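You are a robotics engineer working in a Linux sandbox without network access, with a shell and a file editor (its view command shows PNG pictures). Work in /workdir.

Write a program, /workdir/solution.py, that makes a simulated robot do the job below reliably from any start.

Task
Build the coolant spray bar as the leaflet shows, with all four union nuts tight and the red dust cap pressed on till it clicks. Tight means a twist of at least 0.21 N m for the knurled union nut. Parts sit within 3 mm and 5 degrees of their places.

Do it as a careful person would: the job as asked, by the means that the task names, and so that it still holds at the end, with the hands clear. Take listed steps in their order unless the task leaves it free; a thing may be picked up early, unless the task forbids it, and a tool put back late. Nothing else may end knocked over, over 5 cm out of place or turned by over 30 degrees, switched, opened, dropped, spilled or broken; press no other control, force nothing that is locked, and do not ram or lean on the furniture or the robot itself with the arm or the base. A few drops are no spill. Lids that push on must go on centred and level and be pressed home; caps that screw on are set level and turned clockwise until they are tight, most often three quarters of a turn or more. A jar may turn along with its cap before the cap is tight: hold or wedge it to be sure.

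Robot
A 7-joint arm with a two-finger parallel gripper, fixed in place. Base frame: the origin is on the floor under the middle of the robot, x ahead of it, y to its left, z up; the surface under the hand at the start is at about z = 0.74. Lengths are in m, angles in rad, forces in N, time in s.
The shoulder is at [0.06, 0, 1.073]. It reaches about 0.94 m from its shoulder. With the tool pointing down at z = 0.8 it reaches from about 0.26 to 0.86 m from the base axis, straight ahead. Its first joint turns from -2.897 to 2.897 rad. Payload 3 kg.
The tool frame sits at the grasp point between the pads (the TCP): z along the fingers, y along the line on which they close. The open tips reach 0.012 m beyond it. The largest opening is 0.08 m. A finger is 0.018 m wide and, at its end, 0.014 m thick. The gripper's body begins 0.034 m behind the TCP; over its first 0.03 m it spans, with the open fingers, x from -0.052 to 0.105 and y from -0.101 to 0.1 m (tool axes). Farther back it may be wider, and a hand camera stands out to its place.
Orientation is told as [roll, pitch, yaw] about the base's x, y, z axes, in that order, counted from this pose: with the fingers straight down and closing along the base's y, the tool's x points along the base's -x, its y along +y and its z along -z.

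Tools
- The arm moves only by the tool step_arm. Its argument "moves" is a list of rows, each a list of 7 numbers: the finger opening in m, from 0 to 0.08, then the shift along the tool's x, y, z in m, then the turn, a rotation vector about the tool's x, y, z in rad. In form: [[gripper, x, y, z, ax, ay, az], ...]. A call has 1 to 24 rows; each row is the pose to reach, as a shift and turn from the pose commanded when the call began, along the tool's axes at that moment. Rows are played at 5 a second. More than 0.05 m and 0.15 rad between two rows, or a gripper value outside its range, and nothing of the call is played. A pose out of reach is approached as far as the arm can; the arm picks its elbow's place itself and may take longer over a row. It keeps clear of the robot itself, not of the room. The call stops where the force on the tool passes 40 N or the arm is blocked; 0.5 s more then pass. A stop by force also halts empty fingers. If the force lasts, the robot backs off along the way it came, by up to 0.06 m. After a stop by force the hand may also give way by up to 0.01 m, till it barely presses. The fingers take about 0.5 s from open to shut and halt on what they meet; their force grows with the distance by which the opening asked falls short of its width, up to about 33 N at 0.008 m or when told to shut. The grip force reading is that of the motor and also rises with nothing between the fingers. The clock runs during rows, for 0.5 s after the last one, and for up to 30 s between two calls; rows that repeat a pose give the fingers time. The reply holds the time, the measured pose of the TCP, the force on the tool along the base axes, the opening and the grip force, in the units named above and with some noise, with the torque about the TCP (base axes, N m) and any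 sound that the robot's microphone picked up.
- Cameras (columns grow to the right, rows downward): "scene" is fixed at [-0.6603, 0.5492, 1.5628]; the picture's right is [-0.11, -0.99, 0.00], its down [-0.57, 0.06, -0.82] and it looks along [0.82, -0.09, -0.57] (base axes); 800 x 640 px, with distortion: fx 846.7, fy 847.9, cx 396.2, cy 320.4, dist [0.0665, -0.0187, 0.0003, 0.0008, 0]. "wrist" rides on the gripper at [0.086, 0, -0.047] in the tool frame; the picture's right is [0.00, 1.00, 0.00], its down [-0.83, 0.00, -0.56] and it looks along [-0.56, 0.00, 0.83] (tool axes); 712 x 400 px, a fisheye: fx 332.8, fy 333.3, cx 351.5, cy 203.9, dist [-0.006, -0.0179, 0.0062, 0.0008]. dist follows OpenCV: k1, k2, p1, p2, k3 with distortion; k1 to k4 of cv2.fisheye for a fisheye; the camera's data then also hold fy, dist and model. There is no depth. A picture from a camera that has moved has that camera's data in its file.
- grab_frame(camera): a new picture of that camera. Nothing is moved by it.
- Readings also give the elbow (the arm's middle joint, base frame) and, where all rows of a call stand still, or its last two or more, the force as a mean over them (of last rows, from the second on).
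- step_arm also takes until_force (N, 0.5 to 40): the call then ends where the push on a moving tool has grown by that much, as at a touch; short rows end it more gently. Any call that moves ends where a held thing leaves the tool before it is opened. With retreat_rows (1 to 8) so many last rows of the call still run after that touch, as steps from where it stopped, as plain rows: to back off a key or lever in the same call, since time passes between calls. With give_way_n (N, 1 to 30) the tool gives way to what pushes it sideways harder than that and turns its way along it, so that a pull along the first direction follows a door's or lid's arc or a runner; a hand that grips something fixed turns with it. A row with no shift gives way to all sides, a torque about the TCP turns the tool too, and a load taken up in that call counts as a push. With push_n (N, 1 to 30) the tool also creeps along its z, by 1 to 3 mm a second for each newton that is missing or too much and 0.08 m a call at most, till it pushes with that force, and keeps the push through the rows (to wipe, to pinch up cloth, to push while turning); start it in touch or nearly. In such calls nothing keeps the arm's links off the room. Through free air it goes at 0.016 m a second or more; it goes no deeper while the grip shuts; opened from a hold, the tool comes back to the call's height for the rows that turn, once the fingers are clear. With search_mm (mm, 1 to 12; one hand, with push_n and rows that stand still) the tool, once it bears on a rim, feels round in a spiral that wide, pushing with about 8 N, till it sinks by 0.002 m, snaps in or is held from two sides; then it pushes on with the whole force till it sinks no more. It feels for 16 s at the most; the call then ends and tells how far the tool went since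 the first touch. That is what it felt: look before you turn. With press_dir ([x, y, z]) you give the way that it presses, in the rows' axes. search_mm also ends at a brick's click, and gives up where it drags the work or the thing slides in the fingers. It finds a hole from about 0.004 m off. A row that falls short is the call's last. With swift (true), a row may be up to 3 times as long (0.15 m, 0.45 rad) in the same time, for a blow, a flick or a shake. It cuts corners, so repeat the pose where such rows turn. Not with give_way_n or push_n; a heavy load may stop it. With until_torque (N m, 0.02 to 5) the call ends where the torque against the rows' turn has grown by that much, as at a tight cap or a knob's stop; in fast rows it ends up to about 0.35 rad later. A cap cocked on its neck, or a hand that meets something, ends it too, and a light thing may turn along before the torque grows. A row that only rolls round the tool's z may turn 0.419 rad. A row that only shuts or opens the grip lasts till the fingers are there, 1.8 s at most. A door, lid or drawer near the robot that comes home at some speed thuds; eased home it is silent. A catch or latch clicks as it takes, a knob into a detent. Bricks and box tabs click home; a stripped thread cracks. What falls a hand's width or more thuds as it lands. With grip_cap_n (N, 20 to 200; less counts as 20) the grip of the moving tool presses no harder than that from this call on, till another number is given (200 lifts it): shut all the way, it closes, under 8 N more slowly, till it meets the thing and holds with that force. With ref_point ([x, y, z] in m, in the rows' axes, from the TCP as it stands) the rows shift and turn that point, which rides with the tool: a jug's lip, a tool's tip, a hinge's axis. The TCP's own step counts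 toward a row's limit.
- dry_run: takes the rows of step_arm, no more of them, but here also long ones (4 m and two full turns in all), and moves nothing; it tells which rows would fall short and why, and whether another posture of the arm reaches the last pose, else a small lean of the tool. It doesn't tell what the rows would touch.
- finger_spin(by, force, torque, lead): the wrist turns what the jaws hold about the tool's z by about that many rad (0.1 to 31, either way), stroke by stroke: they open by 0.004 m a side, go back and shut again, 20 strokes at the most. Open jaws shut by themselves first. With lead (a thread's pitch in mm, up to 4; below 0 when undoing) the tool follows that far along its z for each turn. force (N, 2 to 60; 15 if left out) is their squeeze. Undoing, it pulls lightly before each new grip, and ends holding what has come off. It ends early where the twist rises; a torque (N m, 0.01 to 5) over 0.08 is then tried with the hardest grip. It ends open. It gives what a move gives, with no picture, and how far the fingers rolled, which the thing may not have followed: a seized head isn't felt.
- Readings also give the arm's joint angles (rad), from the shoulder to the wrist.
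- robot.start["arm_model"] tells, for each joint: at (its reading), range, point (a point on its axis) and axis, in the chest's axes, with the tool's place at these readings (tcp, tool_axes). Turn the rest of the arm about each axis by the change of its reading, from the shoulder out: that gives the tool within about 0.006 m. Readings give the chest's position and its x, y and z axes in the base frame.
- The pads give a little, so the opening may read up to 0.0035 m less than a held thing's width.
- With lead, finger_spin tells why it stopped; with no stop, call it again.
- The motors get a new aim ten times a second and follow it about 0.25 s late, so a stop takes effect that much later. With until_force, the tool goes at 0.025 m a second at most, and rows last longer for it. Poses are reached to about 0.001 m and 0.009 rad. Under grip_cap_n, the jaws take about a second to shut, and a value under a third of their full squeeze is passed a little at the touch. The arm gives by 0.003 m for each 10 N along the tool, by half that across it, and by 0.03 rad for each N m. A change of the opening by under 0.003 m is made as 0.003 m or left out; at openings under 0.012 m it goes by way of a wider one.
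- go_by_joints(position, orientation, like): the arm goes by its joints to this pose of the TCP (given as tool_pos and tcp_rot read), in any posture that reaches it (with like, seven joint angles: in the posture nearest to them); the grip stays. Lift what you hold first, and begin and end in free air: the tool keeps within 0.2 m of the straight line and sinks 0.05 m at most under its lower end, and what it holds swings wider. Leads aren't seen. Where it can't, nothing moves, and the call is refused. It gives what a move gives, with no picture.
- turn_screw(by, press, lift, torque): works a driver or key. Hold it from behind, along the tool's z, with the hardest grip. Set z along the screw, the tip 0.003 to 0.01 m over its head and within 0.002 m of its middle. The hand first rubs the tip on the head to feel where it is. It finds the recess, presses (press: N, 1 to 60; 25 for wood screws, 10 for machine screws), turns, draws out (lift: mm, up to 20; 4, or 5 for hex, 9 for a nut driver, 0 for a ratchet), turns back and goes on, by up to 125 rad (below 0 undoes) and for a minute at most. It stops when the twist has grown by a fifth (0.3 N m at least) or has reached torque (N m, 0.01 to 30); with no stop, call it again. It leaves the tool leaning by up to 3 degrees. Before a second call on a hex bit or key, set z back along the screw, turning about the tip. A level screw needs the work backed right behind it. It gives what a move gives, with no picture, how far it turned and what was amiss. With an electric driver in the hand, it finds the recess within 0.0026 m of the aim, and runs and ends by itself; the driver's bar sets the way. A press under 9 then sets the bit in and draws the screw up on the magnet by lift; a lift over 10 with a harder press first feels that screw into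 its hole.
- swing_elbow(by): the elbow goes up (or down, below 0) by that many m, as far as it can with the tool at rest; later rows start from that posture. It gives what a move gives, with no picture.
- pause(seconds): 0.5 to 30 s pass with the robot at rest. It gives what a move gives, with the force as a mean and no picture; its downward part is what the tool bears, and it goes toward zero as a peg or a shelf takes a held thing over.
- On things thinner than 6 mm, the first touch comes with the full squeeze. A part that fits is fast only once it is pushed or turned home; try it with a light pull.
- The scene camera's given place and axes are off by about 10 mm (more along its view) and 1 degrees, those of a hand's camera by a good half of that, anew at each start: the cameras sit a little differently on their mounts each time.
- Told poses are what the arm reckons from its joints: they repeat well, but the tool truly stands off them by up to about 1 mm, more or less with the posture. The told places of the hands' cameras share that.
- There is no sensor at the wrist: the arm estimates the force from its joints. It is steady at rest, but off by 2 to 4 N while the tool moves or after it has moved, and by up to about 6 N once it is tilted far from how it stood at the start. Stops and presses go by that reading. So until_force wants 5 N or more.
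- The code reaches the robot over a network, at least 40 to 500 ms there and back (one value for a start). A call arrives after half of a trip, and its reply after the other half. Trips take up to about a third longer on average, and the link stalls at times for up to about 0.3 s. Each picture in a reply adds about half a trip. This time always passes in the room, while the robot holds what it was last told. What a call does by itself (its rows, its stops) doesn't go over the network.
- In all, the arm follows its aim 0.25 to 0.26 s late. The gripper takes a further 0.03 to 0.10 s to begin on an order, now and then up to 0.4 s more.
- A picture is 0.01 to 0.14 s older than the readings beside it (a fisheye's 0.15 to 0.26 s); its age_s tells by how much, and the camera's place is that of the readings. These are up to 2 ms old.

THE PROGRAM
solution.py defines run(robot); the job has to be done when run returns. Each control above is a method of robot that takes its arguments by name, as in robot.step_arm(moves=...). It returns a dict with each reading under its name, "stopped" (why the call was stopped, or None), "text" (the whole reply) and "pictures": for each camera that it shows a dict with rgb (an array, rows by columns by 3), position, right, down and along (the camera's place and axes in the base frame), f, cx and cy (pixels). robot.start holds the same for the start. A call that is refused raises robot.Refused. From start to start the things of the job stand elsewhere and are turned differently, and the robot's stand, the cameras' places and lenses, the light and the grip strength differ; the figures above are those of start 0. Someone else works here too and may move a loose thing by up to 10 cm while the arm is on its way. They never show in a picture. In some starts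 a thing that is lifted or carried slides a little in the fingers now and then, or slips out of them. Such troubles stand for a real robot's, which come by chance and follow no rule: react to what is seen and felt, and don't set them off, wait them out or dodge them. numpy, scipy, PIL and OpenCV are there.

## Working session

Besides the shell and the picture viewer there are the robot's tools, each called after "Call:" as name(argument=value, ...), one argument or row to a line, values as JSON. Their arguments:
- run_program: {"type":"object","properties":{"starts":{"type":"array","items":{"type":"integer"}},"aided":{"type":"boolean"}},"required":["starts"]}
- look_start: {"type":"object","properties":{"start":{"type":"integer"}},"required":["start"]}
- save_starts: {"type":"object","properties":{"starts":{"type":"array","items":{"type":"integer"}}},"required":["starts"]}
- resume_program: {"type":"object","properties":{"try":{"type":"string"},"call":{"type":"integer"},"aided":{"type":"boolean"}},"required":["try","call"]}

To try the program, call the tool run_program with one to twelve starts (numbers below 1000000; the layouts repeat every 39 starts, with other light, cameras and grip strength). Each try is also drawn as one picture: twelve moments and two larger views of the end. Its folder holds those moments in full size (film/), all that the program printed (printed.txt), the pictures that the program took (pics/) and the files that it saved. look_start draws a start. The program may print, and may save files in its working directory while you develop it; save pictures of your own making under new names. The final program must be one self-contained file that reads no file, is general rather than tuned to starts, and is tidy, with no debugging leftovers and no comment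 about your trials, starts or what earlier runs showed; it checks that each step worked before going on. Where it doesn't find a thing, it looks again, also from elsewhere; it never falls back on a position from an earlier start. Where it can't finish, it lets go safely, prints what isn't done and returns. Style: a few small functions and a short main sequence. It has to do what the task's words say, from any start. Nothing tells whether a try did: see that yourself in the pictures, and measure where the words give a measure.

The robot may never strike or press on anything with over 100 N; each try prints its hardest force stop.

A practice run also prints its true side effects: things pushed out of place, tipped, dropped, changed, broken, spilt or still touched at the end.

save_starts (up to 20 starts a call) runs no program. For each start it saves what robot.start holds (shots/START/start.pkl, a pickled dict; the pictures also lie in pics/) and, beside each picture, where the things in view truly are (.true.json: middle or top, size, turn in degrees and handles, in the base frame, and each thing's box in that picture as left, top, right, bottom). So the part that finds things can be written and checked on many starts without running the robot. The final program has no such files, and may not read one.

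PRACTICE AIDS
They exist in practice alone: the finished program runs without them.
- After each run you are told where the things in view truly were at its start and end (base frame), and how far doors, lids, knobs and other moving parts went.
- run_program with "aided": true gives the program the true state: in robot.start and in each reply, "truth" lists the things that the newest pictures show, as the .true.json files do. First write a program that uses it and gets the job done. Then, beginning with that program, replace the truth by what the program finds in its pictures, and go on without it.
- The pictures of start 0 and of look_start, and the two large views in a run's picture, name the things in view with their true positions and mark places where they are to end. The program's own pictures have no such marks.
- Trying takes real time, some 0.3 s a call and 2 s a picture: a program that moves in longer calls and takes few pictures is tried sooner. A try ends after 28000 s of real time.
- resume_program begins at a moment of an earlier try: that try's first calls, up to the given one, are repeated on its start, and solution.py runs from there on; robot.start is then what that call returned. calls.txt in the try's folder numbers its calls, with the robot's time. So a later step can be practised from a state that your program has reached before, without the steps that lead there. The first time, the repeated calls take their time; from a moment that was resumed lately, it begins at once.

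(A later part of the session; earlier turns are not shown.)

Call:
run_program(
  starts=[120,121,122,123,124,125,126,127,128,129,130,131],
  aided=false,
)

```text
start 120: the program ran to its end; ended at 1915 s after 954 calls; force stops 0; side effects: none; picture: runs/055_start120/film.png
truly, at the start (base frame, m): spray bar body middle [0.562, 0.494, 0.766], turned -117.0 degrees; white check valve middle [0.356, 0.559, 0.751], turned 11.0 degrees; steel hose tail middle [0.364, 0.76, 0.776], turned 130.0 degrees; blue strainer middle [0.294, 0.586, 0.751], turned 96.0 degrees; brass spray jet middle [0.478, 0.626, 0.752], turned -73.0 degrees; blue strainer middle [0.204, 0.68, 0.751], turned -22.0 degrees; brass spray jet middle [0.24, 0.656, 0.752], turned 170.0 degrees; blue strainer middle [0.273, 0.619, 0.751], turned -131.0 degrees; brass spray jet middle [0.322, 0.803, 0.767], turned -91.0 degrees; knurled union nut middle [0.698, 0.293, 0.769], turned 69.0 degrees; knurled union nut middle [0.832, 0.111, 0.751], turned 100.0 degrees; knurled union nut middle [0.786, 0.473, 0.751], turned 20.0 degrees; knurled union nut middle [0.665, 0.228, 0.769], turned -18.0 degrees; red dust cap middle [0.789, 0.268, 0.767], turned 143.0 degrees
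truly, at the end (base frame, m): spray bar body middle [0.562, 0.494, 0.766], turned -117.0 degrees; steel hose tail middle [0.601, 0.573, 0.819], turned 178.0 degrees; brass spray jet middle [0.572, 0.516, 0.81], turned -79.0 degrees; brass spray jet middle [0.547, 0.465, 0.81], turned 104.0 degrees; brass spray jet middle [0.522, 0.416, 0.81], turned 159.0 degrees; knurled union nut middle [0.572, 0.516, 0.795], turned 27.0 degrees; knurled union nut middle [0.522, 0.416, 0.795], turned 37.0 degrees; knurled union nut middle [0.547, 0.466, 0.795], turned -112.0 degrees; knurled union nut middle [0.601, 0.573, 0.795], turned -43.0 degrees; red dust cap middle [0.601, 0.573, 0.834], turned 144.0 degrees; spray bar leaflet middle [0.855, 0.674, 0.873], turned -33.0 degrees; black parts board middle [0.361, 0.714, 0.749], turned -45.0 degrees; black parts board middle [0.753, 0.265, 0.749], turned -54.0 degrees

start 121: the program ran to its end; ended at 2354 s after 1021 calls; force stops 0; side effects: none; picture: runs/055_start121/film.png
truly, at the start (base frame, m): spray bar body middle [0.356, 0.463, 0.766], turned 25.0 degrees; white check valve middle [0.138, 0.59, 0.756], turned -107.0 degrees; steel hose tail middle [0.026, 0.611, 0.761], turned -140.0 degrees; blue strainer middle [0.109, 0.487, 0.751], turned 109.0 degrees; brass spray jet middle [0.194, 0.647, 0.767], turned 59.0 degrees; blue strainer middle [-0.012, 0.626, 0.751], turned 159.0 degrees; brass spray jet middle [0.044, 0.566, 0.752], turned 4.0 degrees; blue strainer middle [0.089, 0.52, 0.751], turned 39.0 degrees; brass spray jet middle [0.145, 0.456, 0.752], turned 52.0 degrees; knurled union nut middle [0.489, 0.26, 0.769], turned 40.0 degrees; knurled union nut middle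 [0.464, 0.121, 0.769], turned 78.0 degrees; knurled union nut middle [0.631, 0.342, 0.751], turned -98.0 degrees; knurled union nut middle [0.585, 0.209, 0.769], turned 98.0 degrees; red dust cap middle [0.527, 0.102, 0.767], turned -102.0 degrees; black parts board middle [0.148, 0.643, 0.749], turned -45.0 degrees
truly, at the end (base frame, m): spray bar body middle [0.356, 0.464, 0.766], turned 25.0 degrees; steel hose tail middle [0.276, 0.427, 0.819], turned -29.0 degrees; brass spray jet middle [0.333, 0.454, 0.81], turned -83.0 degrees; brass spray jet middle [0.384, 0.477, 0.81], turned -31.0 degrees; brass spray jet middle [0.435, 0.5, 0.81], turned 30.0 degrees; knurled union nut middle [0.334, 0.454, 0.795], turned 19.0 degrees; knurled union nut middle [0.385, 0.477, 0.795], turned 57.0 degrees; knurled union nut middle [0.436, 0.5, 0.795], turned -37.0 degrees; knurled union nut middle [0.276, 0.427, 0.795], turned 77.0 degrees; red dust cap middle [0.276, 0.427, 0.834], turned -102.0 degrees; black parts board middle [0.148, 0.644, 0.749], turned -45.0 degrees; black parts board middle [0.522, 0.205, 0.749], turned -69.0 degrees; spray bar leaflet middle [0.646, 0.587, 0.873], turned -43.0 degrees
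port 2: the jet is not seated

start 122: the program ran to its end; ended at 2339 s after 1167 calls; force stops 0; side effects: none; picture: runs/055_start122/film.png
truly, at the start (base frame, m): spray bar body middle [0.582, 0.456, 0.766], turned -177.0 degrees; white check valve middle [0.422, 0.488, 0.748], turned -6.0 degrees; steel hose tail middle [0.494, 0.547, 0.747], turned -134.0 degrees; blue strainer middle [0.34, 0.47, 0.751], turned 142.0 degrees; brass spray jet middle [0.334, 0.488, 0.747], turned 136.0 degrees; blue strainer middle [0.265, 0.675, 0.756], turned 88.0 degrees; brass spray jet middle [0.449, 0.605, 0.767], turned -84.0 degrees; blue strainer middle [0.216, 0.626, 0.751], turned 74.0 degrees; brass spray jet middle [0.267, 0.543, 0.752], turned 92.0 degrees; knurled union nut middle [0.624, 0.287, 0.769], turned -121.0 degrees; knurled union nut middle [0.841, 0.117, 0.751], turned 13.0 degrees; knurled union nut middle [0.698, 0.319, 0.769], turned 41.0 degrees; knurled union nut middle [0.84, 0.229, 0.769], turned 145.0 degrees; red dust cap middle [0.895, 0.195, 0.748], turned 53.0 degrees
truly, at the end (base frame, m): spray bar body middle [0.581, 0.455, 0.766], turned -177.0 degrees; steel hose tail middle [0.669, 0.46, 0.819], turned -8.0 degrees; brass spray jet middle [0.494, 0.451, 0.81], turned -139.0 degrees; brass spray jet middle [0.55, 0.453, 0.81], turned -75.0 degrees; brass spray jet middle [0.606, 0.457, 0.81], turned 87.0 degrees; knurled union nut middle [0.605, 0.457, 0.795], turned -142.0 degrees; knurled union nut middle [0.669, 0.46, 0.795], turned -7.0 degrees; knurled union nut middle [0.55, 0.454, 0.795], turned 17.0 degrees; knurled union nut middle [0.494, 0.451, 0.795], turned 95.0 degrees;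 red dust cap middle [0.669, 0.46, 0.834], turned -108.0 degrees; spray bar leaflet middle [0.762, 0.692, 0.873], turned -57.0 degrees; black parts board middle [0.756, 0.255, 0.749], turned -38.0 degrees; black parts board middle [0.361, 0.644, 0.749], turned -45.0 degrees
port 3: the fingers missed the strainer
port 4: the jet does not stand upright

start 123: the program ran to its end; ended at 2040 s after 995 calls; force stops 0; side effects: none; picture: runs/055_start123/film.png
truly, at the start (base frame, m): spray bar body middle [0.714, -0.052, 0.766], turned -132.0 degrees; white check valve middle [0.539, 0.101, 0.751], turned 87.0 degrees; steel hose tail middle [0.695, 0.28, 0.776], turned 85.0 degrees; blue strainer middle [0.549, 0.249, 0.751], turned 0.0 degrees; brass spray jet middle [0.626, 0.109, 0.752], turned -69.0 degrees; blue strainer middle [0.533, 0.174, 0.751], turned -87.0 degrees; brass spray jet middle [0.695, 0.16, 0.767], turned -129.0 degrees; blue strainer middle [0.615, 0.28, 0.756], turned -112.0 degrees; brass spray jet middle [0.522, 0.319, 0.752], turned 54.0 degrees; knurled union nut middle [0.565, -0.274, 0.769], turned 14.0 degrees; knurled union nut middle [0.573, -0.358, 0.769], turned 19.0 degrees; knurled union nut middle [0.671, -0.216, 0.769], turned -114.0 degrees; knurled union nut middle [0.629, -0.323, 0.769], turned 161.0 degrees; red dust cap middle [0.669, -0.473, 0.749], turned -179.0 degrees; black parts board middle [0.66, 0.25, 0.749], turned -90.0 degrees
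truly, at the end (base frame, m): spray bar body middle [0.713, -0.052, 0.766], turned -132.0 degrees; steel hose tail middle [0.773, 0.013, 0.819], turned 96.0 degrees; brass spray jet middle [0.692, -0.076, 0.81], turned -74.0 degrees; brass spray jet middle [0.654, -0.117, 0.81], turned -175.0 degrees; brass spray jet middle [0.729, -0.034, 0.81], turned 49.0 degrees; knurled union nut middle [0.654, -0.117, 0.795], turned -10.0 degrees; knurled union nut middle [0.773, 0.013, 0.795], turned -5.0 degrees; knurled union nut middle [0.692, -0.075, 0.795], turned -153.0 degrees; knurled union nut middle [0.73, -0.034, 0.795], turned 167.0 degrees; red dust cap middle [0.773, 0.013, 0.835], turned -180.0 degrees; spray bar leaflet middle [0.936, -0.132, 0.873], turned -89.0 degrees; black parts board middle [0.66, 0.25, 0.749], turned -90.0 degrees; black parts board middle [0.66, -0.32, 0.749], turned -90.0 degrees

start 124: the program ran to its end; ended at 2268 s after 1225 calls; force stops 0; side effects: none; picture: runs/055_start124/film.png
truly, at the start (base frame, m): spray bar body middle [0.512, 0.329, 0.766], turned 78.0 degrees; white check valve middle [0.277, 0.4, 0.751], turned 83.0 degrees; steel hose tail middle [0.382, 0.363, 0.747], turned 41.0 degrees; blue strainer middle [0.221, 0.444, 0.751], turned 58.0 degrees; brass spray jet middle [0.449, 0.452, 0.752], turned 36.0 degrees; blue strainer middle [0.148, 0.533, 0.751], turned 58.0 degrees; brass spray jet middle [0.414, 0.499, 0.767], turned -84.0 degrees; blue strainer middle [0.321, 0.357, 0.751], turned 145.0 degrees; brass spray jet middle [0.154, 0.59, 0.747], turned -127.0 degrees; knurled union nut middle [0.636, 0.156, 0.769], turned -120.0 degrees; knurled union nut middle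 [0.69, 0.1, 0.769], turned -22.0 degrees; knurled union nut middle [0.756, 0.29, 0.769], turned 153.0 degrees; knurled union nut middle [0.782, 0.145, 0.769], turned -123.0 degrees; red dust cap middle [0.843, 0.062, 0.749], turned 18.0 degrees; black parts board middle [0.325, 0.537, 0.749], turned -45.0 degrees
truly, at the end (base frame, m): spray bar body middle [0.51, 0.33, 0.766], turned 78.0 degrees; steel hose tail middle [0.492, 0.244, 0.819], turned 169.0 degrees; brass spray jet middle [0.517, 0.361, 0.81], turned 29.0 degrees; brass spray jet middle [0.505, 0.306, 0.81], turned -91.0 degrees; brass spray jet middle [0.529, 0.415, 0.81], turned -160.0 degrees; knurled union nut middle [0.529, 0.416, 0.795], turned -149.0 degrees; knurled union nut middle [0.505, 0.306, 0.795], turned -43.0 degrees; knurled union nut middle [0.517, 0.361, 0.795], turned 126.0 degrees; knurled union nut middle [0.492, 0.244, 0.795], turned -148.0 degrees; red dust cap middle [0.492, 0.244, 0.834], turned 18.0 degrees; black parts board middle [0.753, 0.176, 0.749], turned -45.0 degrees; black parts board middle [0.325, 0.537, 0.749], turned -45.0 degrees; spray bar leaflet middle [0.759, 0.562, 0.873], turned -44.0 degrees
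port 1: the arm was stopped: stopped in row 4: the held thing left the tool; the commanded pose is now the measured one
port 1: the tail is not seated
port 1: the arm was stopped: stopped in row 16: the held thing left the tool; the commanded pose is now the measured one

start 125: the program ran to its end; ended at 2359 s after 1140 calls; force stops 0; side effects: none; picture: runs/055_start125/film.png
truly, at the start (base frame, m): spray bar body middle [0.589, 0.452, 0.766], turned 38.0 degrees; white check valve middle [0.297, 0.513, 0.751], turned -18.0 degrees; steel hose tail middle [0.394, 0.432, 0.761], turned -35.0 degrees; blue strainer middle [0.465, 0.475, 0.751], turned 1.0 degrees; brass spray jet middle [0.386, 0.556, 0.767], turned -149.0 degrees; blue strainer middle [0.301, 0.64, 0.756], turned 88.0 degrees; brass spray jet middle [0.356, 0.453, 0.752], turned -69.0 degrees; blue strainer middle [0.343, 0.598, 0.756], turned -67.0 degrees; brass spray jet middle [0.357, 0.696, 0.767], turned -91.0 degrees; knurled union nut middle [0.759, 0.228, 0.769], turned 151.0 degrees; knurled union nut middle [0.883, 0.046, 0.755], turned -151.0 degrees; knurled union nut middle [0.831, 0.377, 0.751], turned 8.0 degrees; knurled union nut middle [0.839, 0.198, 0.769], turned 89.0 degrees; red dust cap middle [0.923, 0.158, 0.767], turned 82.0 degrees; black parts board middle [0.396, 0.608, 0.749], turned -45.0 degrees
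truly, at the end (base frame, m): spray bar body middle [0.589, 0.453, 0.766], turned 38.0 degrees; steel hose tail middle [0.52, 0.398, 0.819], turned -104.0 degrees; brass spray jet middle [0.613, 0.472, 0.81], turned -152.0 degrees; brass spray jet middle [0.569, 0.438, 0.81], turned -83.0 degrees; brass spray jet middle [0.657, 0.507, 0.81], turned 171.0 degrees; knurled union nut middle [0.57, 0.438, 0.795], turned 119.0 degrees; knurled union nut middle [0.658, 0.507, 0.795], turned -9.0 degrees; knurled union nut middle [0.519, 0.398, 0.795], turned -146.0 degrees; knurled union nut middle [0.614, 0.472, 0.795], turned 11.0 degrees; red dust cap middle [0.52, 0.398, 0.834], turned -8.0 degrees; black parts board middle [0.397, 0.609, 0.749], turned -45.0 degrees; spray bar leaflet middle [0.824, 0.604, 0.873], turned -45.0 degrees; black parts board middle [0.823, 0.199, 0.749], turned -58.0 degrees
port 2: the jet is not seated
port 2: the jet is not seated

start 126: the program ran to its end; ended at 2067 s after 1043 calls; force stops 0; side effects: none; picture: runs/055_start126/film.png
truly, at the start (base frame, m): spray bar body middle [0.603, 0.504, 0.766], turned 39.0 degrees; white check valve middle [0.385, 0.626, 0.756], turned -107.0 degrees; steel hose tail middle [0.39, 0.502, 0.761], turned 41.0 degrees; blue strainer middle [0.338, 0.56, 0.748], turned -23.0 degrees; brass spray jet middle [0.442, 0.682, 0.767], turned 59.0 degrees; blue strainer middle [0.295, 0.594, 0.751], turned -34.0 degrees; brass spray jet middle [0.484, 0.64, 0.767], turned -84.0 degrees; blue strainer middle [0.373, 0.529, 0.748], turned 8.0 degrees; brass spray jet middle [0.357, 0.767, 0.767], turned -91.0 degrees; knurled union nut middle [0.654, 0.234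, 0.769], turned 33.0 degrees; knurled union nut middle [0.767, 0.288, 0.769], turned -76.0 degrees; knurled union nut middle [0.706, 0.392, 0.769], turned -93.0 degrees; knurled union nut middle [0.686, 0.161, 0.751], turned -68.0 degrees; red dust cap middle [0.727, 0.249, 0.767], turned 65.0 degrees
truly, at the end (base frame, m): spray bar body middle [0.574, 0.475, 0.766], turned 16.0 degrees; steel hose tail middle [0.489, 0.45, 0.819], turned 66.0 degrees; brass spray jet middle [0.551, 0.469, 0.81], turned 39.0 degrees; brass spray jet middle [0.658, 0.5, 0.81], turned -105.0 degrees; brass spray jet middle [0.604, 0.485, 0.81], turned -157.0 degrees; knurled union nut middle [0.658, 0.5, 0.795], turned 6.0 degrees; knurled union nut middle [0.551, 0.469, 0.795], turned -102.0 degrees; knurled union nut middle [0.604, 0.484, 0.795], turned -119.0 degrees; knurled union nut middle [0.489, 0.451, 0.795], turned -154.0 degrees; red dust cap middle [0.489, 0.45, 0.835], turned 64.0 degrees; black parts board middle [0.396, 0.679, 0.749], turned -45.0 degrees; black parts board middle [0.749, 0.26, 0.749], turned -32.0 degrees; spray bar leaflet middle [0.769, 0.736, 0.873], turned -50.0 degrees

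start 127: the program ran to its end; ended at 2821 s after 1471 calls; force stops 0; side effects: none; picture: runs/055_start127/film.png
truly, at the start (base frame, m): spray bar body middle [0.605, 0.354, 0.766], turned 133.0 degrees; white check valve middle [0.363, 0.46, 0.748], turned 128.0 degrees; steel hose tail middle [0.387, 0.43, 0.747], turned 138.0 degrees; blue strainer middle [0.463, 0.477, 0.756], turned -110.0 degrees; brass spray jet middle [0.299, 0.544, 0.752], turned -165.0 degrees; blue strainer middle [0.339, 0.505, 0.751], turned -80.0 degrees; brass spray jet middle [0.52, 0.534, 0.767], turned -84.0 degrees; blue strainer middle [0.439, 0.406, 0.751], turned 142.0 degrees; brass spray jet middle [0.257, 0.558, 0.752], turned -110.0 degrees; knurled union nut middle [0.753, 0.173, 0.769], turned -64.0 degrees; knurled union nut middle [0.846, -0.027, 0.755], turned 37.0 degrees; knurled union nut middle [0.781, 0.223, 0.769], turned -52.0 degrees; knurled union nut middle [0.888, 0.004, 0.755], turned 38.0 degrees; red dust cap middle [0.701, 0.109, 0.767], turned 118.0 degrees; black parts board middle [0.802, 0.139, 0.749], turned -52.0 degrees
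truly, at the end (base frame, m): spray bar body middle [0.605, 0.354, 0.766], turned 133.0 degrees; steel hose tail middle [0.665, 0.29, 0.819], turned -36.0 degrees; brass spray jet middle [0.621, 0.336, 0.81], turned -82.0 degrees; brass spray jet middle [0.545, 0.418, 0.81], turned 143.0 degrees; brass spray jet middle [0.583, 0.377, 0.81], turned -116.0 degrees; knurled union nut middle [0.665, 0.29, 0.795], turned -92.0 degrees; knurled union nut middle [0.583, 0.378, 0.795], turned 167.0 degrees; knurled union nut middle [0.622, 0.337, 0.795], turned -78.0 degrees; knurled union nut middle [0.545, 0.419, 0.795], turned 76.0 degrees; red dust cap middle [0.665, 0.29, 0.834], turned 119.0 degrees; black parts board middle [0.802, 0.139, 0.749], turned -52.0 degrees; spray bar leaflet middle [0.945, 0.491, 0.873], turned -51.0 degrees; black parts board middle [0.431, 0.573, 0.749], turned -45.0 degrees
port 3: the strainer is not where it was
port 3: the jet is not seated
port 4: the fingers missed the jet
port 2: the jet does not stand upright
port 2: the fingers missed the jet
port 3: the arm was stopped: stopped in row 13: the held thing left the tool; the commanded pose is now the measured one

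start 128: the program ran to its end; ended at 2167 s after 996 calls; force stops 0; side effects: none; picture: runs/055_start128/film.png
truly, at the start (base frame, m): spray bar body middle [0.592, 0.452, 0.766], turned 18.0 degrees; white check valve middle [0.385, 0.626, 0.756], turned -107.0 degrees; steel hose tail middle [0.4, 0.725, 0.776], turned 130.0 degrees; blue strainer middle [0.391, 0.512, 0.748], turned 128.0 degrees; brass spray jet middle [0.284, 0.793, 0.747], turned 33.0 degrees; blue strainer middle [0.222, 0.69, 0.751], turned 128.0 degrees; brass spray jet middle [0.24, 0.64, 0.752], turned -18.0 degrees; blue strainer middle [0.315, 0.571, 0.751], turned -171.0 degrees; brass spray jet middle [0.284, 0.618, 0.752], turned 81.0 degrees; knurled union nut middle [0.629, 0.297, 0.755], turned -120.0 degrees; knurled union nut middle [0.903, 0.239, 0.769], turned 97.0 degrees; knurled union nut middle [0.751, 0.389, 0.769], turned -40.0 degrees; knurled union nut middle [0.761, 0.132, 0.751], turned -39.0 degrees; red dust cap middle [0.81, 0.338, 0.767], turned -124.0 degrees
truly, at the end (base frame, m): spray bar body middle [0.592, 0.452, 0.766], turned 18.0 degrees; steel hose tail middle [0.508, 0.426, 0.819], turned 96.0 degrees; brass spray jet middle [0.675, 0.48, 0.81], turned 48.0 degrees; brass spray jet middle [0.622, 0.462, 0.81], turned -22.0 degrees; brass spray jet middle [0.568, 0.445, 0.81], turned 152.0 degrees; knurled union nut middle [0.622, 0.462, 0.795], turned 115.0 degrees; knurled union nut middle [0.508, 0.426, 0.795], turned -42.0 degrees; knurled union nut middle [0.569, 0.445, 0.795], turned -59.0 degrees; knurled union nut middle [0.675, 0.479, 0.795], turned -95.0 degrees; red dust cap middle [0.508, 0.426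, 0.835], turned -109.0 degrees; black parts board middle [0.396, 0.679, 0.749], turned -45.0 degrees; black parts board middle [0.797, 0.282, 0.749], turned -30.0 degrees; spray bar leaflet middle [0.851, 0.651, 0.873], turned -61.0 degrees

start 129: the program ran to its end; ended at 2270 s after 1124 calls; force stops 0; side effects: none; picture: runs/055_start129/film.png
truly, at the start (base frame, m): spray bar body middle [0.585, 0.438, 0.766], turned -138.0 degrees; white check valve middle [0.385, 0.626, 0.756], turned -107.0 degrees; steel hose tail middle [0.4, 0.725, 0.776], turned 130.0 degrees; blue strainer middle [0.508, 0.583, 0.751], turned 27.0 degrees; brass spray jet middle [0.464, 0.53, 0.752], turned 46.0 degrees; blue strainer middle [0.207, 0.675, 0.751], turned 55.0 degrees; brass spray jet middle [0.403, 0.498, 0.752], turned 79.0 degrees; blue strainer middle [0.289, 0.598, 0.751], turned 77.0 degrees; brass spray jet middle [0.35, 0.551, 0.752], turned -36.0 degrees; knurled union nut middle [0.553, 0.297, 0.755], turned -125.0 degrees; knurled union nut middle [0.879, 0.205, 0.755], turned 52.0 degrees; knurled union nut middle [0.66, 0.378, 0.769], turned -171.0 degrees; knurled union nut middle [0.907, 0.162, 0.751], turned -98.0 degrees; red dust cap middle [0.68, 0.166, 0.767], turned 86.0 degrees; black parts board middle [0.716, 0.252, 0.749], turned -36.0 degrees
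truly, at the end (base frame, m): spray bar body middle [0.585, 0.439, 0.766], turned -138.0 degrees; steel hose tail middle [0.65, 0.499, 0.819], turned 94.0 degrees; brass spray jet middle [0.602, 0.455, 0.81], turned 40.0 degrees; brass spray jet middle [0.52, 0.38, 0.81], turned 5.0 degrees; brass spray jet middle [0.561, 0.418, 0.81], turned -103.0 degrees; knurled union nut middle [0.52, 0.38, 0.795], turned -44.0 degrees; knurled union nut middle [0.561, 0.418, 0.795], turned -2.0 degrees; knurled union nut middle [0.65, 0.498, 0.795], turned 163.0 degrees; knurled union nut middle [0.603, 0.455, 0.795], turned -39.0 degrees; red dust cap middle [0.65, 0.499, 0.835], turned 83.0 degrees; spray bar leaflet middle [0.842, 0.547, 0.873], turned -45.0 degrees; black parts board middle [0.716, 0.252, 0.749], turned -36.0 degrees; black parts board middle [0.396, 0.679, 0.749], turned -45.0 degrees
port 3: the arm was stopped: stopped in row 4: the held thing left the tool; the commanded pose is now the measured one

start 130: the program ran to its end; ended at 936 s after 484 calls; force stops 0; side effects: none; picture: runs/055_start130/film.png
truly, at the start (base frame, m): spray bar body middle [0.561, 0.578, 0.766], turned 31.0 degrees; white check valve middle [0.208, 0.69, 0.748], turned -67.0 degrees; steel hose tail middle [0.236, 0.655, 0.761], turned 93.0 degrees; blue strainer middle [0.378, 0.537, 0.751], turned -103.0 degrees; brass spray jet middle [0.458, 0.587, 0.747], turned -116.0 degrees; blue strainer middle [0.265, 0.746, 0.756], turned 88.0 degrees; brass spray jet middle [0.449, 0.675, 0.767], turned -84.0 degrees; blue strainer middle [0.346, 0.564, 0.751], turned -84.0 degrees; brass spray jet middle [0.275, 0.622, 0.747], turned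 -176.0 degrees; knurled union nut middle [0.688, 0.399, 0.769], turned -22.0 degrees; knurled union nut middle [0.747, 0.342, 0.769], turned 122.0 degrees; knurled union nut middle [0.813, 0.462, 0.769], turned -31.0 degrees; knurled union nut middle [0.803, 0.295, 0.769], turned 23.0 degrees; red dust cap middle [0.853, 0.284, 0.767], turned 152.0 degrees
truly, at the end (base frame, m): spray bar body middle [0.546, 0.535, 0.766], turned 7.0 degrees; white check valve middle [0.459, 0.524, 0.79], turned 155.0 degrees; steel hose tail middle [0.459, 0.525, 0.819], turned 93.0 degrees; blue strainer middle [0.578, 0.539, 0.79], turned -103.0 degrees; brass spray jet middle [0.458, 0.587, 0.747], turned -116.0 degrees; blue strainer middle [0.633, 0.546, 0.79], turned 88.0 degrees; brass spray jet middle [0.522, 0.532, 0.81], turned -84.0 degrees; blue strainer middle [0.523, 0.532, 0.79], turned -9.0 degrees; brass spray jet middle [0.28, 0.62, 0.748], turned -156.0 degrees; knurled union nut middle [0.688, 0.399, 0.769], turned -22.0 degrees; knurled union nut middle [0.747, 0.342, 0.769], turned 122.0 degrees; knurled union nut middle [0.813, 0.462, 0.769], turned -31.0 degrees; knurled union nut middle [0.803, 0.295, 0.769], turned 23.0 degrees; red dust cap middle [0.853, 0.284, 0.767], turned 152.0 degrees; black parts board middle [0.361, 0.714, 0.749], turned -45.0 degrees
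port 3: it found no way there; nothing moved
port 3: it found no way there; nothing moved
port 3: it found no way there; nothing moved
port 3: it found no way there; nothing moved
port 3: it found no way there; nothing moved
port 3: it found no way there; nothing moved
port 3: it found no way there; nothing moved
port 3: it found no way there; nothing moved
not done: place the jet (port 3)
not done: place the jet (port 4)
not done: place the nut (port 1)
not done: place the nut (port 2)
not done: place the nut (port 3)
not done: place the nut (port 4)
not done: tighten the nut (port 1)
not done: tighten the nut (port 2)
not done: tighten the nut (port 3)
not done: tighten the nut (port 4)
not done: place the cap (port 1)
not done: press the cap (port 1)

start 131: the program ran to its end; ended at 2039 s after 975 calls; force stops 0; side effects: none; picture: runs/055_start131/film.png
truly, at the start (base frame, m): spray bar body middle [0.623, 0.429, 0.766], turned -47.0 degrees; white check valve middle [0.33, 0.504, 0.748], turned 158.0 degrees; steel hose tail middle [0.283, 0.538, 0.747], turned 130.0 degrees; blue strainer middle [0.515, 0.524, 0.748], turned -145.0 degrees; brass spray jet middle [0.336, 0.472, 0.752], turned 118.0 degrees; blue strainer middle [0.214, 0.612, 0.751], turned -158.0 degrees; brass spray jet middle [0.484, 0.569, 0.767], turned -84.0 degrees; blue strainer middle [0.343, 0.598, 0.756], turned -67.0 degrees; brass spray jet middle [0.385, 0.457, 0.752], turned -22.0 degrees; knurled union nut middle [0.774, 0.253, 0.769], turned 125.0 degrees; knurled union nut middle [0.777, 0.125, 0.769], turned -9.0 degrees; knurled union nut middle [0.733, 0.306, 0.769], turned -5.0 degrees; knurled union nut middle [0.68, 0.126, 0.751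], turned -140.0 degrees; red dust cap middle [0.878, 0.06, 0.748], turned -107.0 degrees; black parts board middle [0.396, 0.608, 0.749], turned -45.0 degrees
truly, at the end (base frame, m): spray bar body middle [0.622, 0.429, 0.766], turned -47.0 degrees; steel hose tail middle [0.563, 0.493, 0.819], turned -82.0 degrees; brass spray jet middle [0.644, 0.405, 0.81], turned 114.0 degrees; brass spray jet middle [0.606, 0.446, 0.81], turned -60.0 degrees; brass spray jet middle [0.682, 0.364, 0.81], turned -136.0 degrees; knurled union nut middle [0.606, 0.446, 0.795], turned 103.0 degrees; knurled union nut middle [0.563, 0.493, 0.795], turned -32.0 degrees; knurled union nut middle [0.644, 0.405, 0.795], turned -27.0 degrees; knurled union nut middle [0.682, 0.364, 0.795], turned -162.0 degrees; red dust cap middle [0.563, 0.493, 0.835], turned 11.0 degrees; black parts board middle [0.396, 0.608, 0.749], turned -45.0 degrees; spray bar leaflet middle [0.805, 0.662, 0.873], turned -47.0 degrees
```

```bash
cd /workdir && cmp solution.py tmp/solution_v051.py && echo same && tail -30 runs/055_start130/calls.txt | cut -c1-260 && cat runs/055_start130/printed.txt | tail -30
```

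```text
same
446 904.3 s step_arm
447 905.2 s step_arm
448 906.1 s step_arm
449 907.1 s step_arm
450 908.5 s step_arm
451 909.6 s step_arm
452 910.6 s step_arm
453 911.5 s step_arm
454 912.3 s step_arm
455 913.7 s step_arm
456 914.8 s step_arm
457 915.8 s step_arm
458 916.8 s step_arm
459 917.7 s step_arm
460 919.1 s step_arm
461 920.2 s step_arm
462 921.2 s step_arm
463 922.3 s step_arm
464 923.2 s step_arm
465 924.6 s step_arm
466 925.7 s step_arm
467 926.8 s step_arm
468 927.8 s step_arm
469 928.6 s step_arm
470 930.1 s step_arm
471 931.1 s step_arm
472 932.2 s step_arm
473 933.2 s step_arm
474 934.1 s step_arm
475 935.6 s step_arm
port 3: it found no way there; nothing moved
port 3: it found no way there; nothing moved
port 3: it found no way there; nothing moved
port 3: it found no way there; nothing moved
port 3: it found no way there; nothing moved
port 3: it found no way there; nothing moved
port 3: it found no way there; nothing moved
port 3: it found no way there; nothing moved
not done: place the jet (port 3)
not done: place the jet (port 4)
not done: place the nut (port 1)
not done: place the nut (port 2)
not done: place the nut (port 3)
not done: place the nut (port 4)
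not done: tighten the nut (port 1)
not done: tighten the nut (port 2)
not done: tighten the nut (port 3)
not done: tighten the nut (port 4)
not done: place the cap (port 1)
not done: press the cap (port 1)
```

```bash
cd /workdir && cat src/f_arm.py
```

```text
# ---------------------------------------------------------------- the arm

def bearing_of(points):
    return np.arctan2(points[..., 1], points[..., 0] - SHOULDER[0])


def reach_of(points):
    return np.hypot(points[..., 1], points[..., 0] - SHOULDER[0])


def polar(bearing, reach, height):
    return np.stack(np.broadcast_arrays(SHOULDER[0] + reach * np.cos(bearing), reach * np.sin(bearing), height), -1)


def attitude(angles):
    """The tool's rotation matrix for its roll, pitch and yaw."""
    return Rotation.from_euler("xyz", angles).as_matrix() @ FINGERS_DOWN


def stance_of(position, rotation):
    """Position, roll, pitch and yaw, the yaw counted so that the wrist can turn through it."""
    stance = np.concatenate([position, Rotation.from_matrix(rotation @ FINGERS_DOWN).as_euler("xyz")], -1)
    lowest = bearing_of(position) - 0.75 * np.pi
    stance[..., 5] = lowest + (stance[..., 5] - lowest) % (2 * np.pi)
    return stance


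def raised(stance, height):
    return stance + [0, 0, height, 0, 0, 0]


def rows_through(corners, stride=0.035):
    rows = [corners[0]]
    for a, b in zip(corners, corners[1:]):
        count = max(np.linalg.norm((b - a)[:3]) / stride, np.linalg.norm((b - a)[3:]) / 0.12)
        rows += list(np.linspace(a, b, int(np.ceil(count)) + 1)[1:]) + [b] * bool(count > 0.5)
    return np.array(rows)


class Kinematics:
    def __init__(self, start):
        model, chest = start["arm_model"], np.array(start["chest position"])
        self.zero, self.limits = np.array(model["at"]), np.array(model["range"]).T
        self.points, self.axes = np.array(model["point"]) + chest, unit(np.array(model["axis"]))
        self.tool = np.array(model["tcp"]) + chest, np.array(model["tool_axes"]).T

    def forward(self, joints):
        rotation, shift, points, axes = np.tile(np.eye(3), (len(joints), 1, 1)), 0, [], []
        for point, axis, angles in zip(self.points, self.axes, (joints - self.zero).T):
            points.append(rotation @ point + shift)
            axes.append(rotation @ axis)
            rotation = rotation @ turn(axis * angles[:, None])
            shift = points[-1] - rotation @ point
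        return rotation @ self.tool[0] + shift, rotation @ self.tool[1], np.stack(points, 1), np.stack(axes, 1)

    def solve(self, stances):
        """Elbow-up joint angles for the stances, and the room they leave to the limits (below 0: out of reach)."""
        rest = np.tile([0, 0.6, 0, 1.7, 0, 0.8, 0], (len(stances), 1))
        rest[:, 0] = bearing_of(stances)
        rest[:, 6] = np.clip(rest[:, 0] - stances[:, 5], *self.limits[:, 6])
        joints, wanted = rest.copy(), attitude(stances[:, 3:])
        for pull in [0.3] * 22 + [0] * 10:
            position, rotation, points, axes = self.forward(joints)
            twist = Rotation.from_matrix(wanted @ rotation.swapaxes(1, 2)).as_rotvec()
            error = np.c_[stances[:, :3] - position, 0.3 * twist][..., None]
            slopes = np.concatenate([np.cross(axes, position[:, None] - points), 0.3 * axes], 2)
            drift = ((rest - joints) * pull * [1, 0.1, 1, 0.1, 0.15, 0.15, 0.05])[..., None]
            gain = slopes.swapaxes(1, 2) @ slopes + 3e-4 * np.eye(6)
            step = (drift + slopes @ np.linalg.solve(gain, error - slopes.swapaxes(1, 2) @ drift))[..., 0]
            joints = np.clip(joints + step / np.maximum(1, abs(step).max(1, keepdims=True) / 0.4), *self.limits)
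        room = np.minimum(joints - self.limits[0], self.limits[1] - joints).min(1)
        return joints, np.where(np.linalg.norm(error, axis=(1, 2)) < MM, room, -1)


class Arm:
    """The robot's controls, with its latest readings."""

    def __init__(self, robot):
        self.robot, self.kinematics = robot, Kinematics(robot.start)
        self.opening, self.mount, self.held = WIDE_OPEN, np.zeros(6), None
        self.clicked, self.snags = False, []
        self.read(robot.start)

    def read(self, reply):
        self.reply, self.width, self.joints = reply, reply["grip_width"], np.array(reply["joint angles"])
        self.pose = np.array(reply["tool_pos"]), attitude(reply["tcp_rot"])
        self.stance = stance_of(*self.pose)
        self.stance[5] += 2 * np.pi * round((self.joints[0] - self.joints[6] - self.stance[5]) / (2 * np.pi))
        self.clicked |= any(sound in str(reply.get("heard")) for sound in ("click", "snap"))
        return reply["stopped"]

    def play(self, shifts, twists=0.0, **guards):
        """Plays shifts and turns given along the base axes; tells why the arm stopped, if it did."""
        shifts, twists = np.broadcast_arrays(np.array(shifts, float), twists)
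        rows = np.c_[np.full(len(shifts), self.opening), shifts @ self.pose[1], twists @ self.pose[1]]
        return self.read(self.robot.step_arm(moves=rows.tolist(), **guards))

    def follow(self, corners, stride=0.035):
        """Goes through the stances in straight lines; tells whether the arm got to the last."""
        stances = np.vstack([rows_through([self.stance, *corners], stride)[1:], corners[-1]])
        for rows in np.array_split(stances, -(-len(stances) // 24)):
            twists = Rotation.from_matrix(attitude(rows[:, 3:]) @ self.pose[1].T).as_rotvec()
            if self.play(rows[:, :3] - self.pose[0], twists):
                raise Trouble(f"the arm was stopped: {self.reply['stopped']}")
            if np.linalg.norm((rows[-1] - self.stance) * [1, 1, 1, 0.5, 0.5, 0.5]) > 0.014:
                return False
        return True

    def settle(self, stance, tolerance):
        """Goes to a stance close by, again and again till the hand lands on it."""
        for _ in range(6):
            if np.linalg.norm((stance - self.stance) * [1, 1, 0, 0.03, 0.03, 0]) > tolerance:
                self.follow([stance])

    def misgivings(self, stances):
        """For each stance, how often one much like it has led to a snag."""
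        return sum(np.linalg.norm((stances - snag) * [1, 1, 0.2, 0.1, 0.1, 0.1], axis=1) < 0.02 for snag in self.snags)

    @property
    def flipped(self):
        return abs(self.joints[4]) > 2.2

    def unflip(self):
        """Brings the wrist back to its usual posture, high over the near side of the bench."""
        for _ in range(4):
            self.shift(UP * max(0.96 - self.stance[2], 0.001))
        bearing = bearing_of(self.stance)
        stance = np.r_[polar(bearing, 0.48, 1.1), 0, 0, bearing]
        like = self.kinematics.solve(stance[None])[0][0].tolist()
        self.read(self.robot.go_by_joints(position=stance[:3].tolist(), orientation=stance[3:].tolist(), like=like))

    def lift_elbow(self):
        if abs(self.joints[2]) > 0.45:
            self.read(self.robot.swing_elbow(by=0.3))

    def shift(self, vector, step=0.02, **guards):
        count = int(np.clip(np.ceil(np.linalg.norm(vector) / step), 1, 24))
        return self.play(np.linspace(0, vector, count + 1)[1:], **guards)

    def lower(self, height, force, step=0.002):
        """Lowers the TCP to the height, or till it has twice met the force; tells how much is left to go."""
        stops = 0
        while stops < 2 and self.stance[2] - height > (0.0015 if stops else 0.0003):
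            depth = min(self.stance[2] - height, 24 * step)
            if self.shift(-depth * UP, step, until_force=force):
                stops += 1
            elif depth < 24 * step:
                break
        return self.stance[2] - height

    def grip(self, opening, **options):
        self.opening = opening
        self.play(np.zeros((2, 3)), **options)

    def look(self):
        self.read(self.robot.pause(seconds=0.5))
        return View(self.robot.grab_frame(camera="wrist")["pictures"]["wrist"], self.pose, self.width, self.mount)
```

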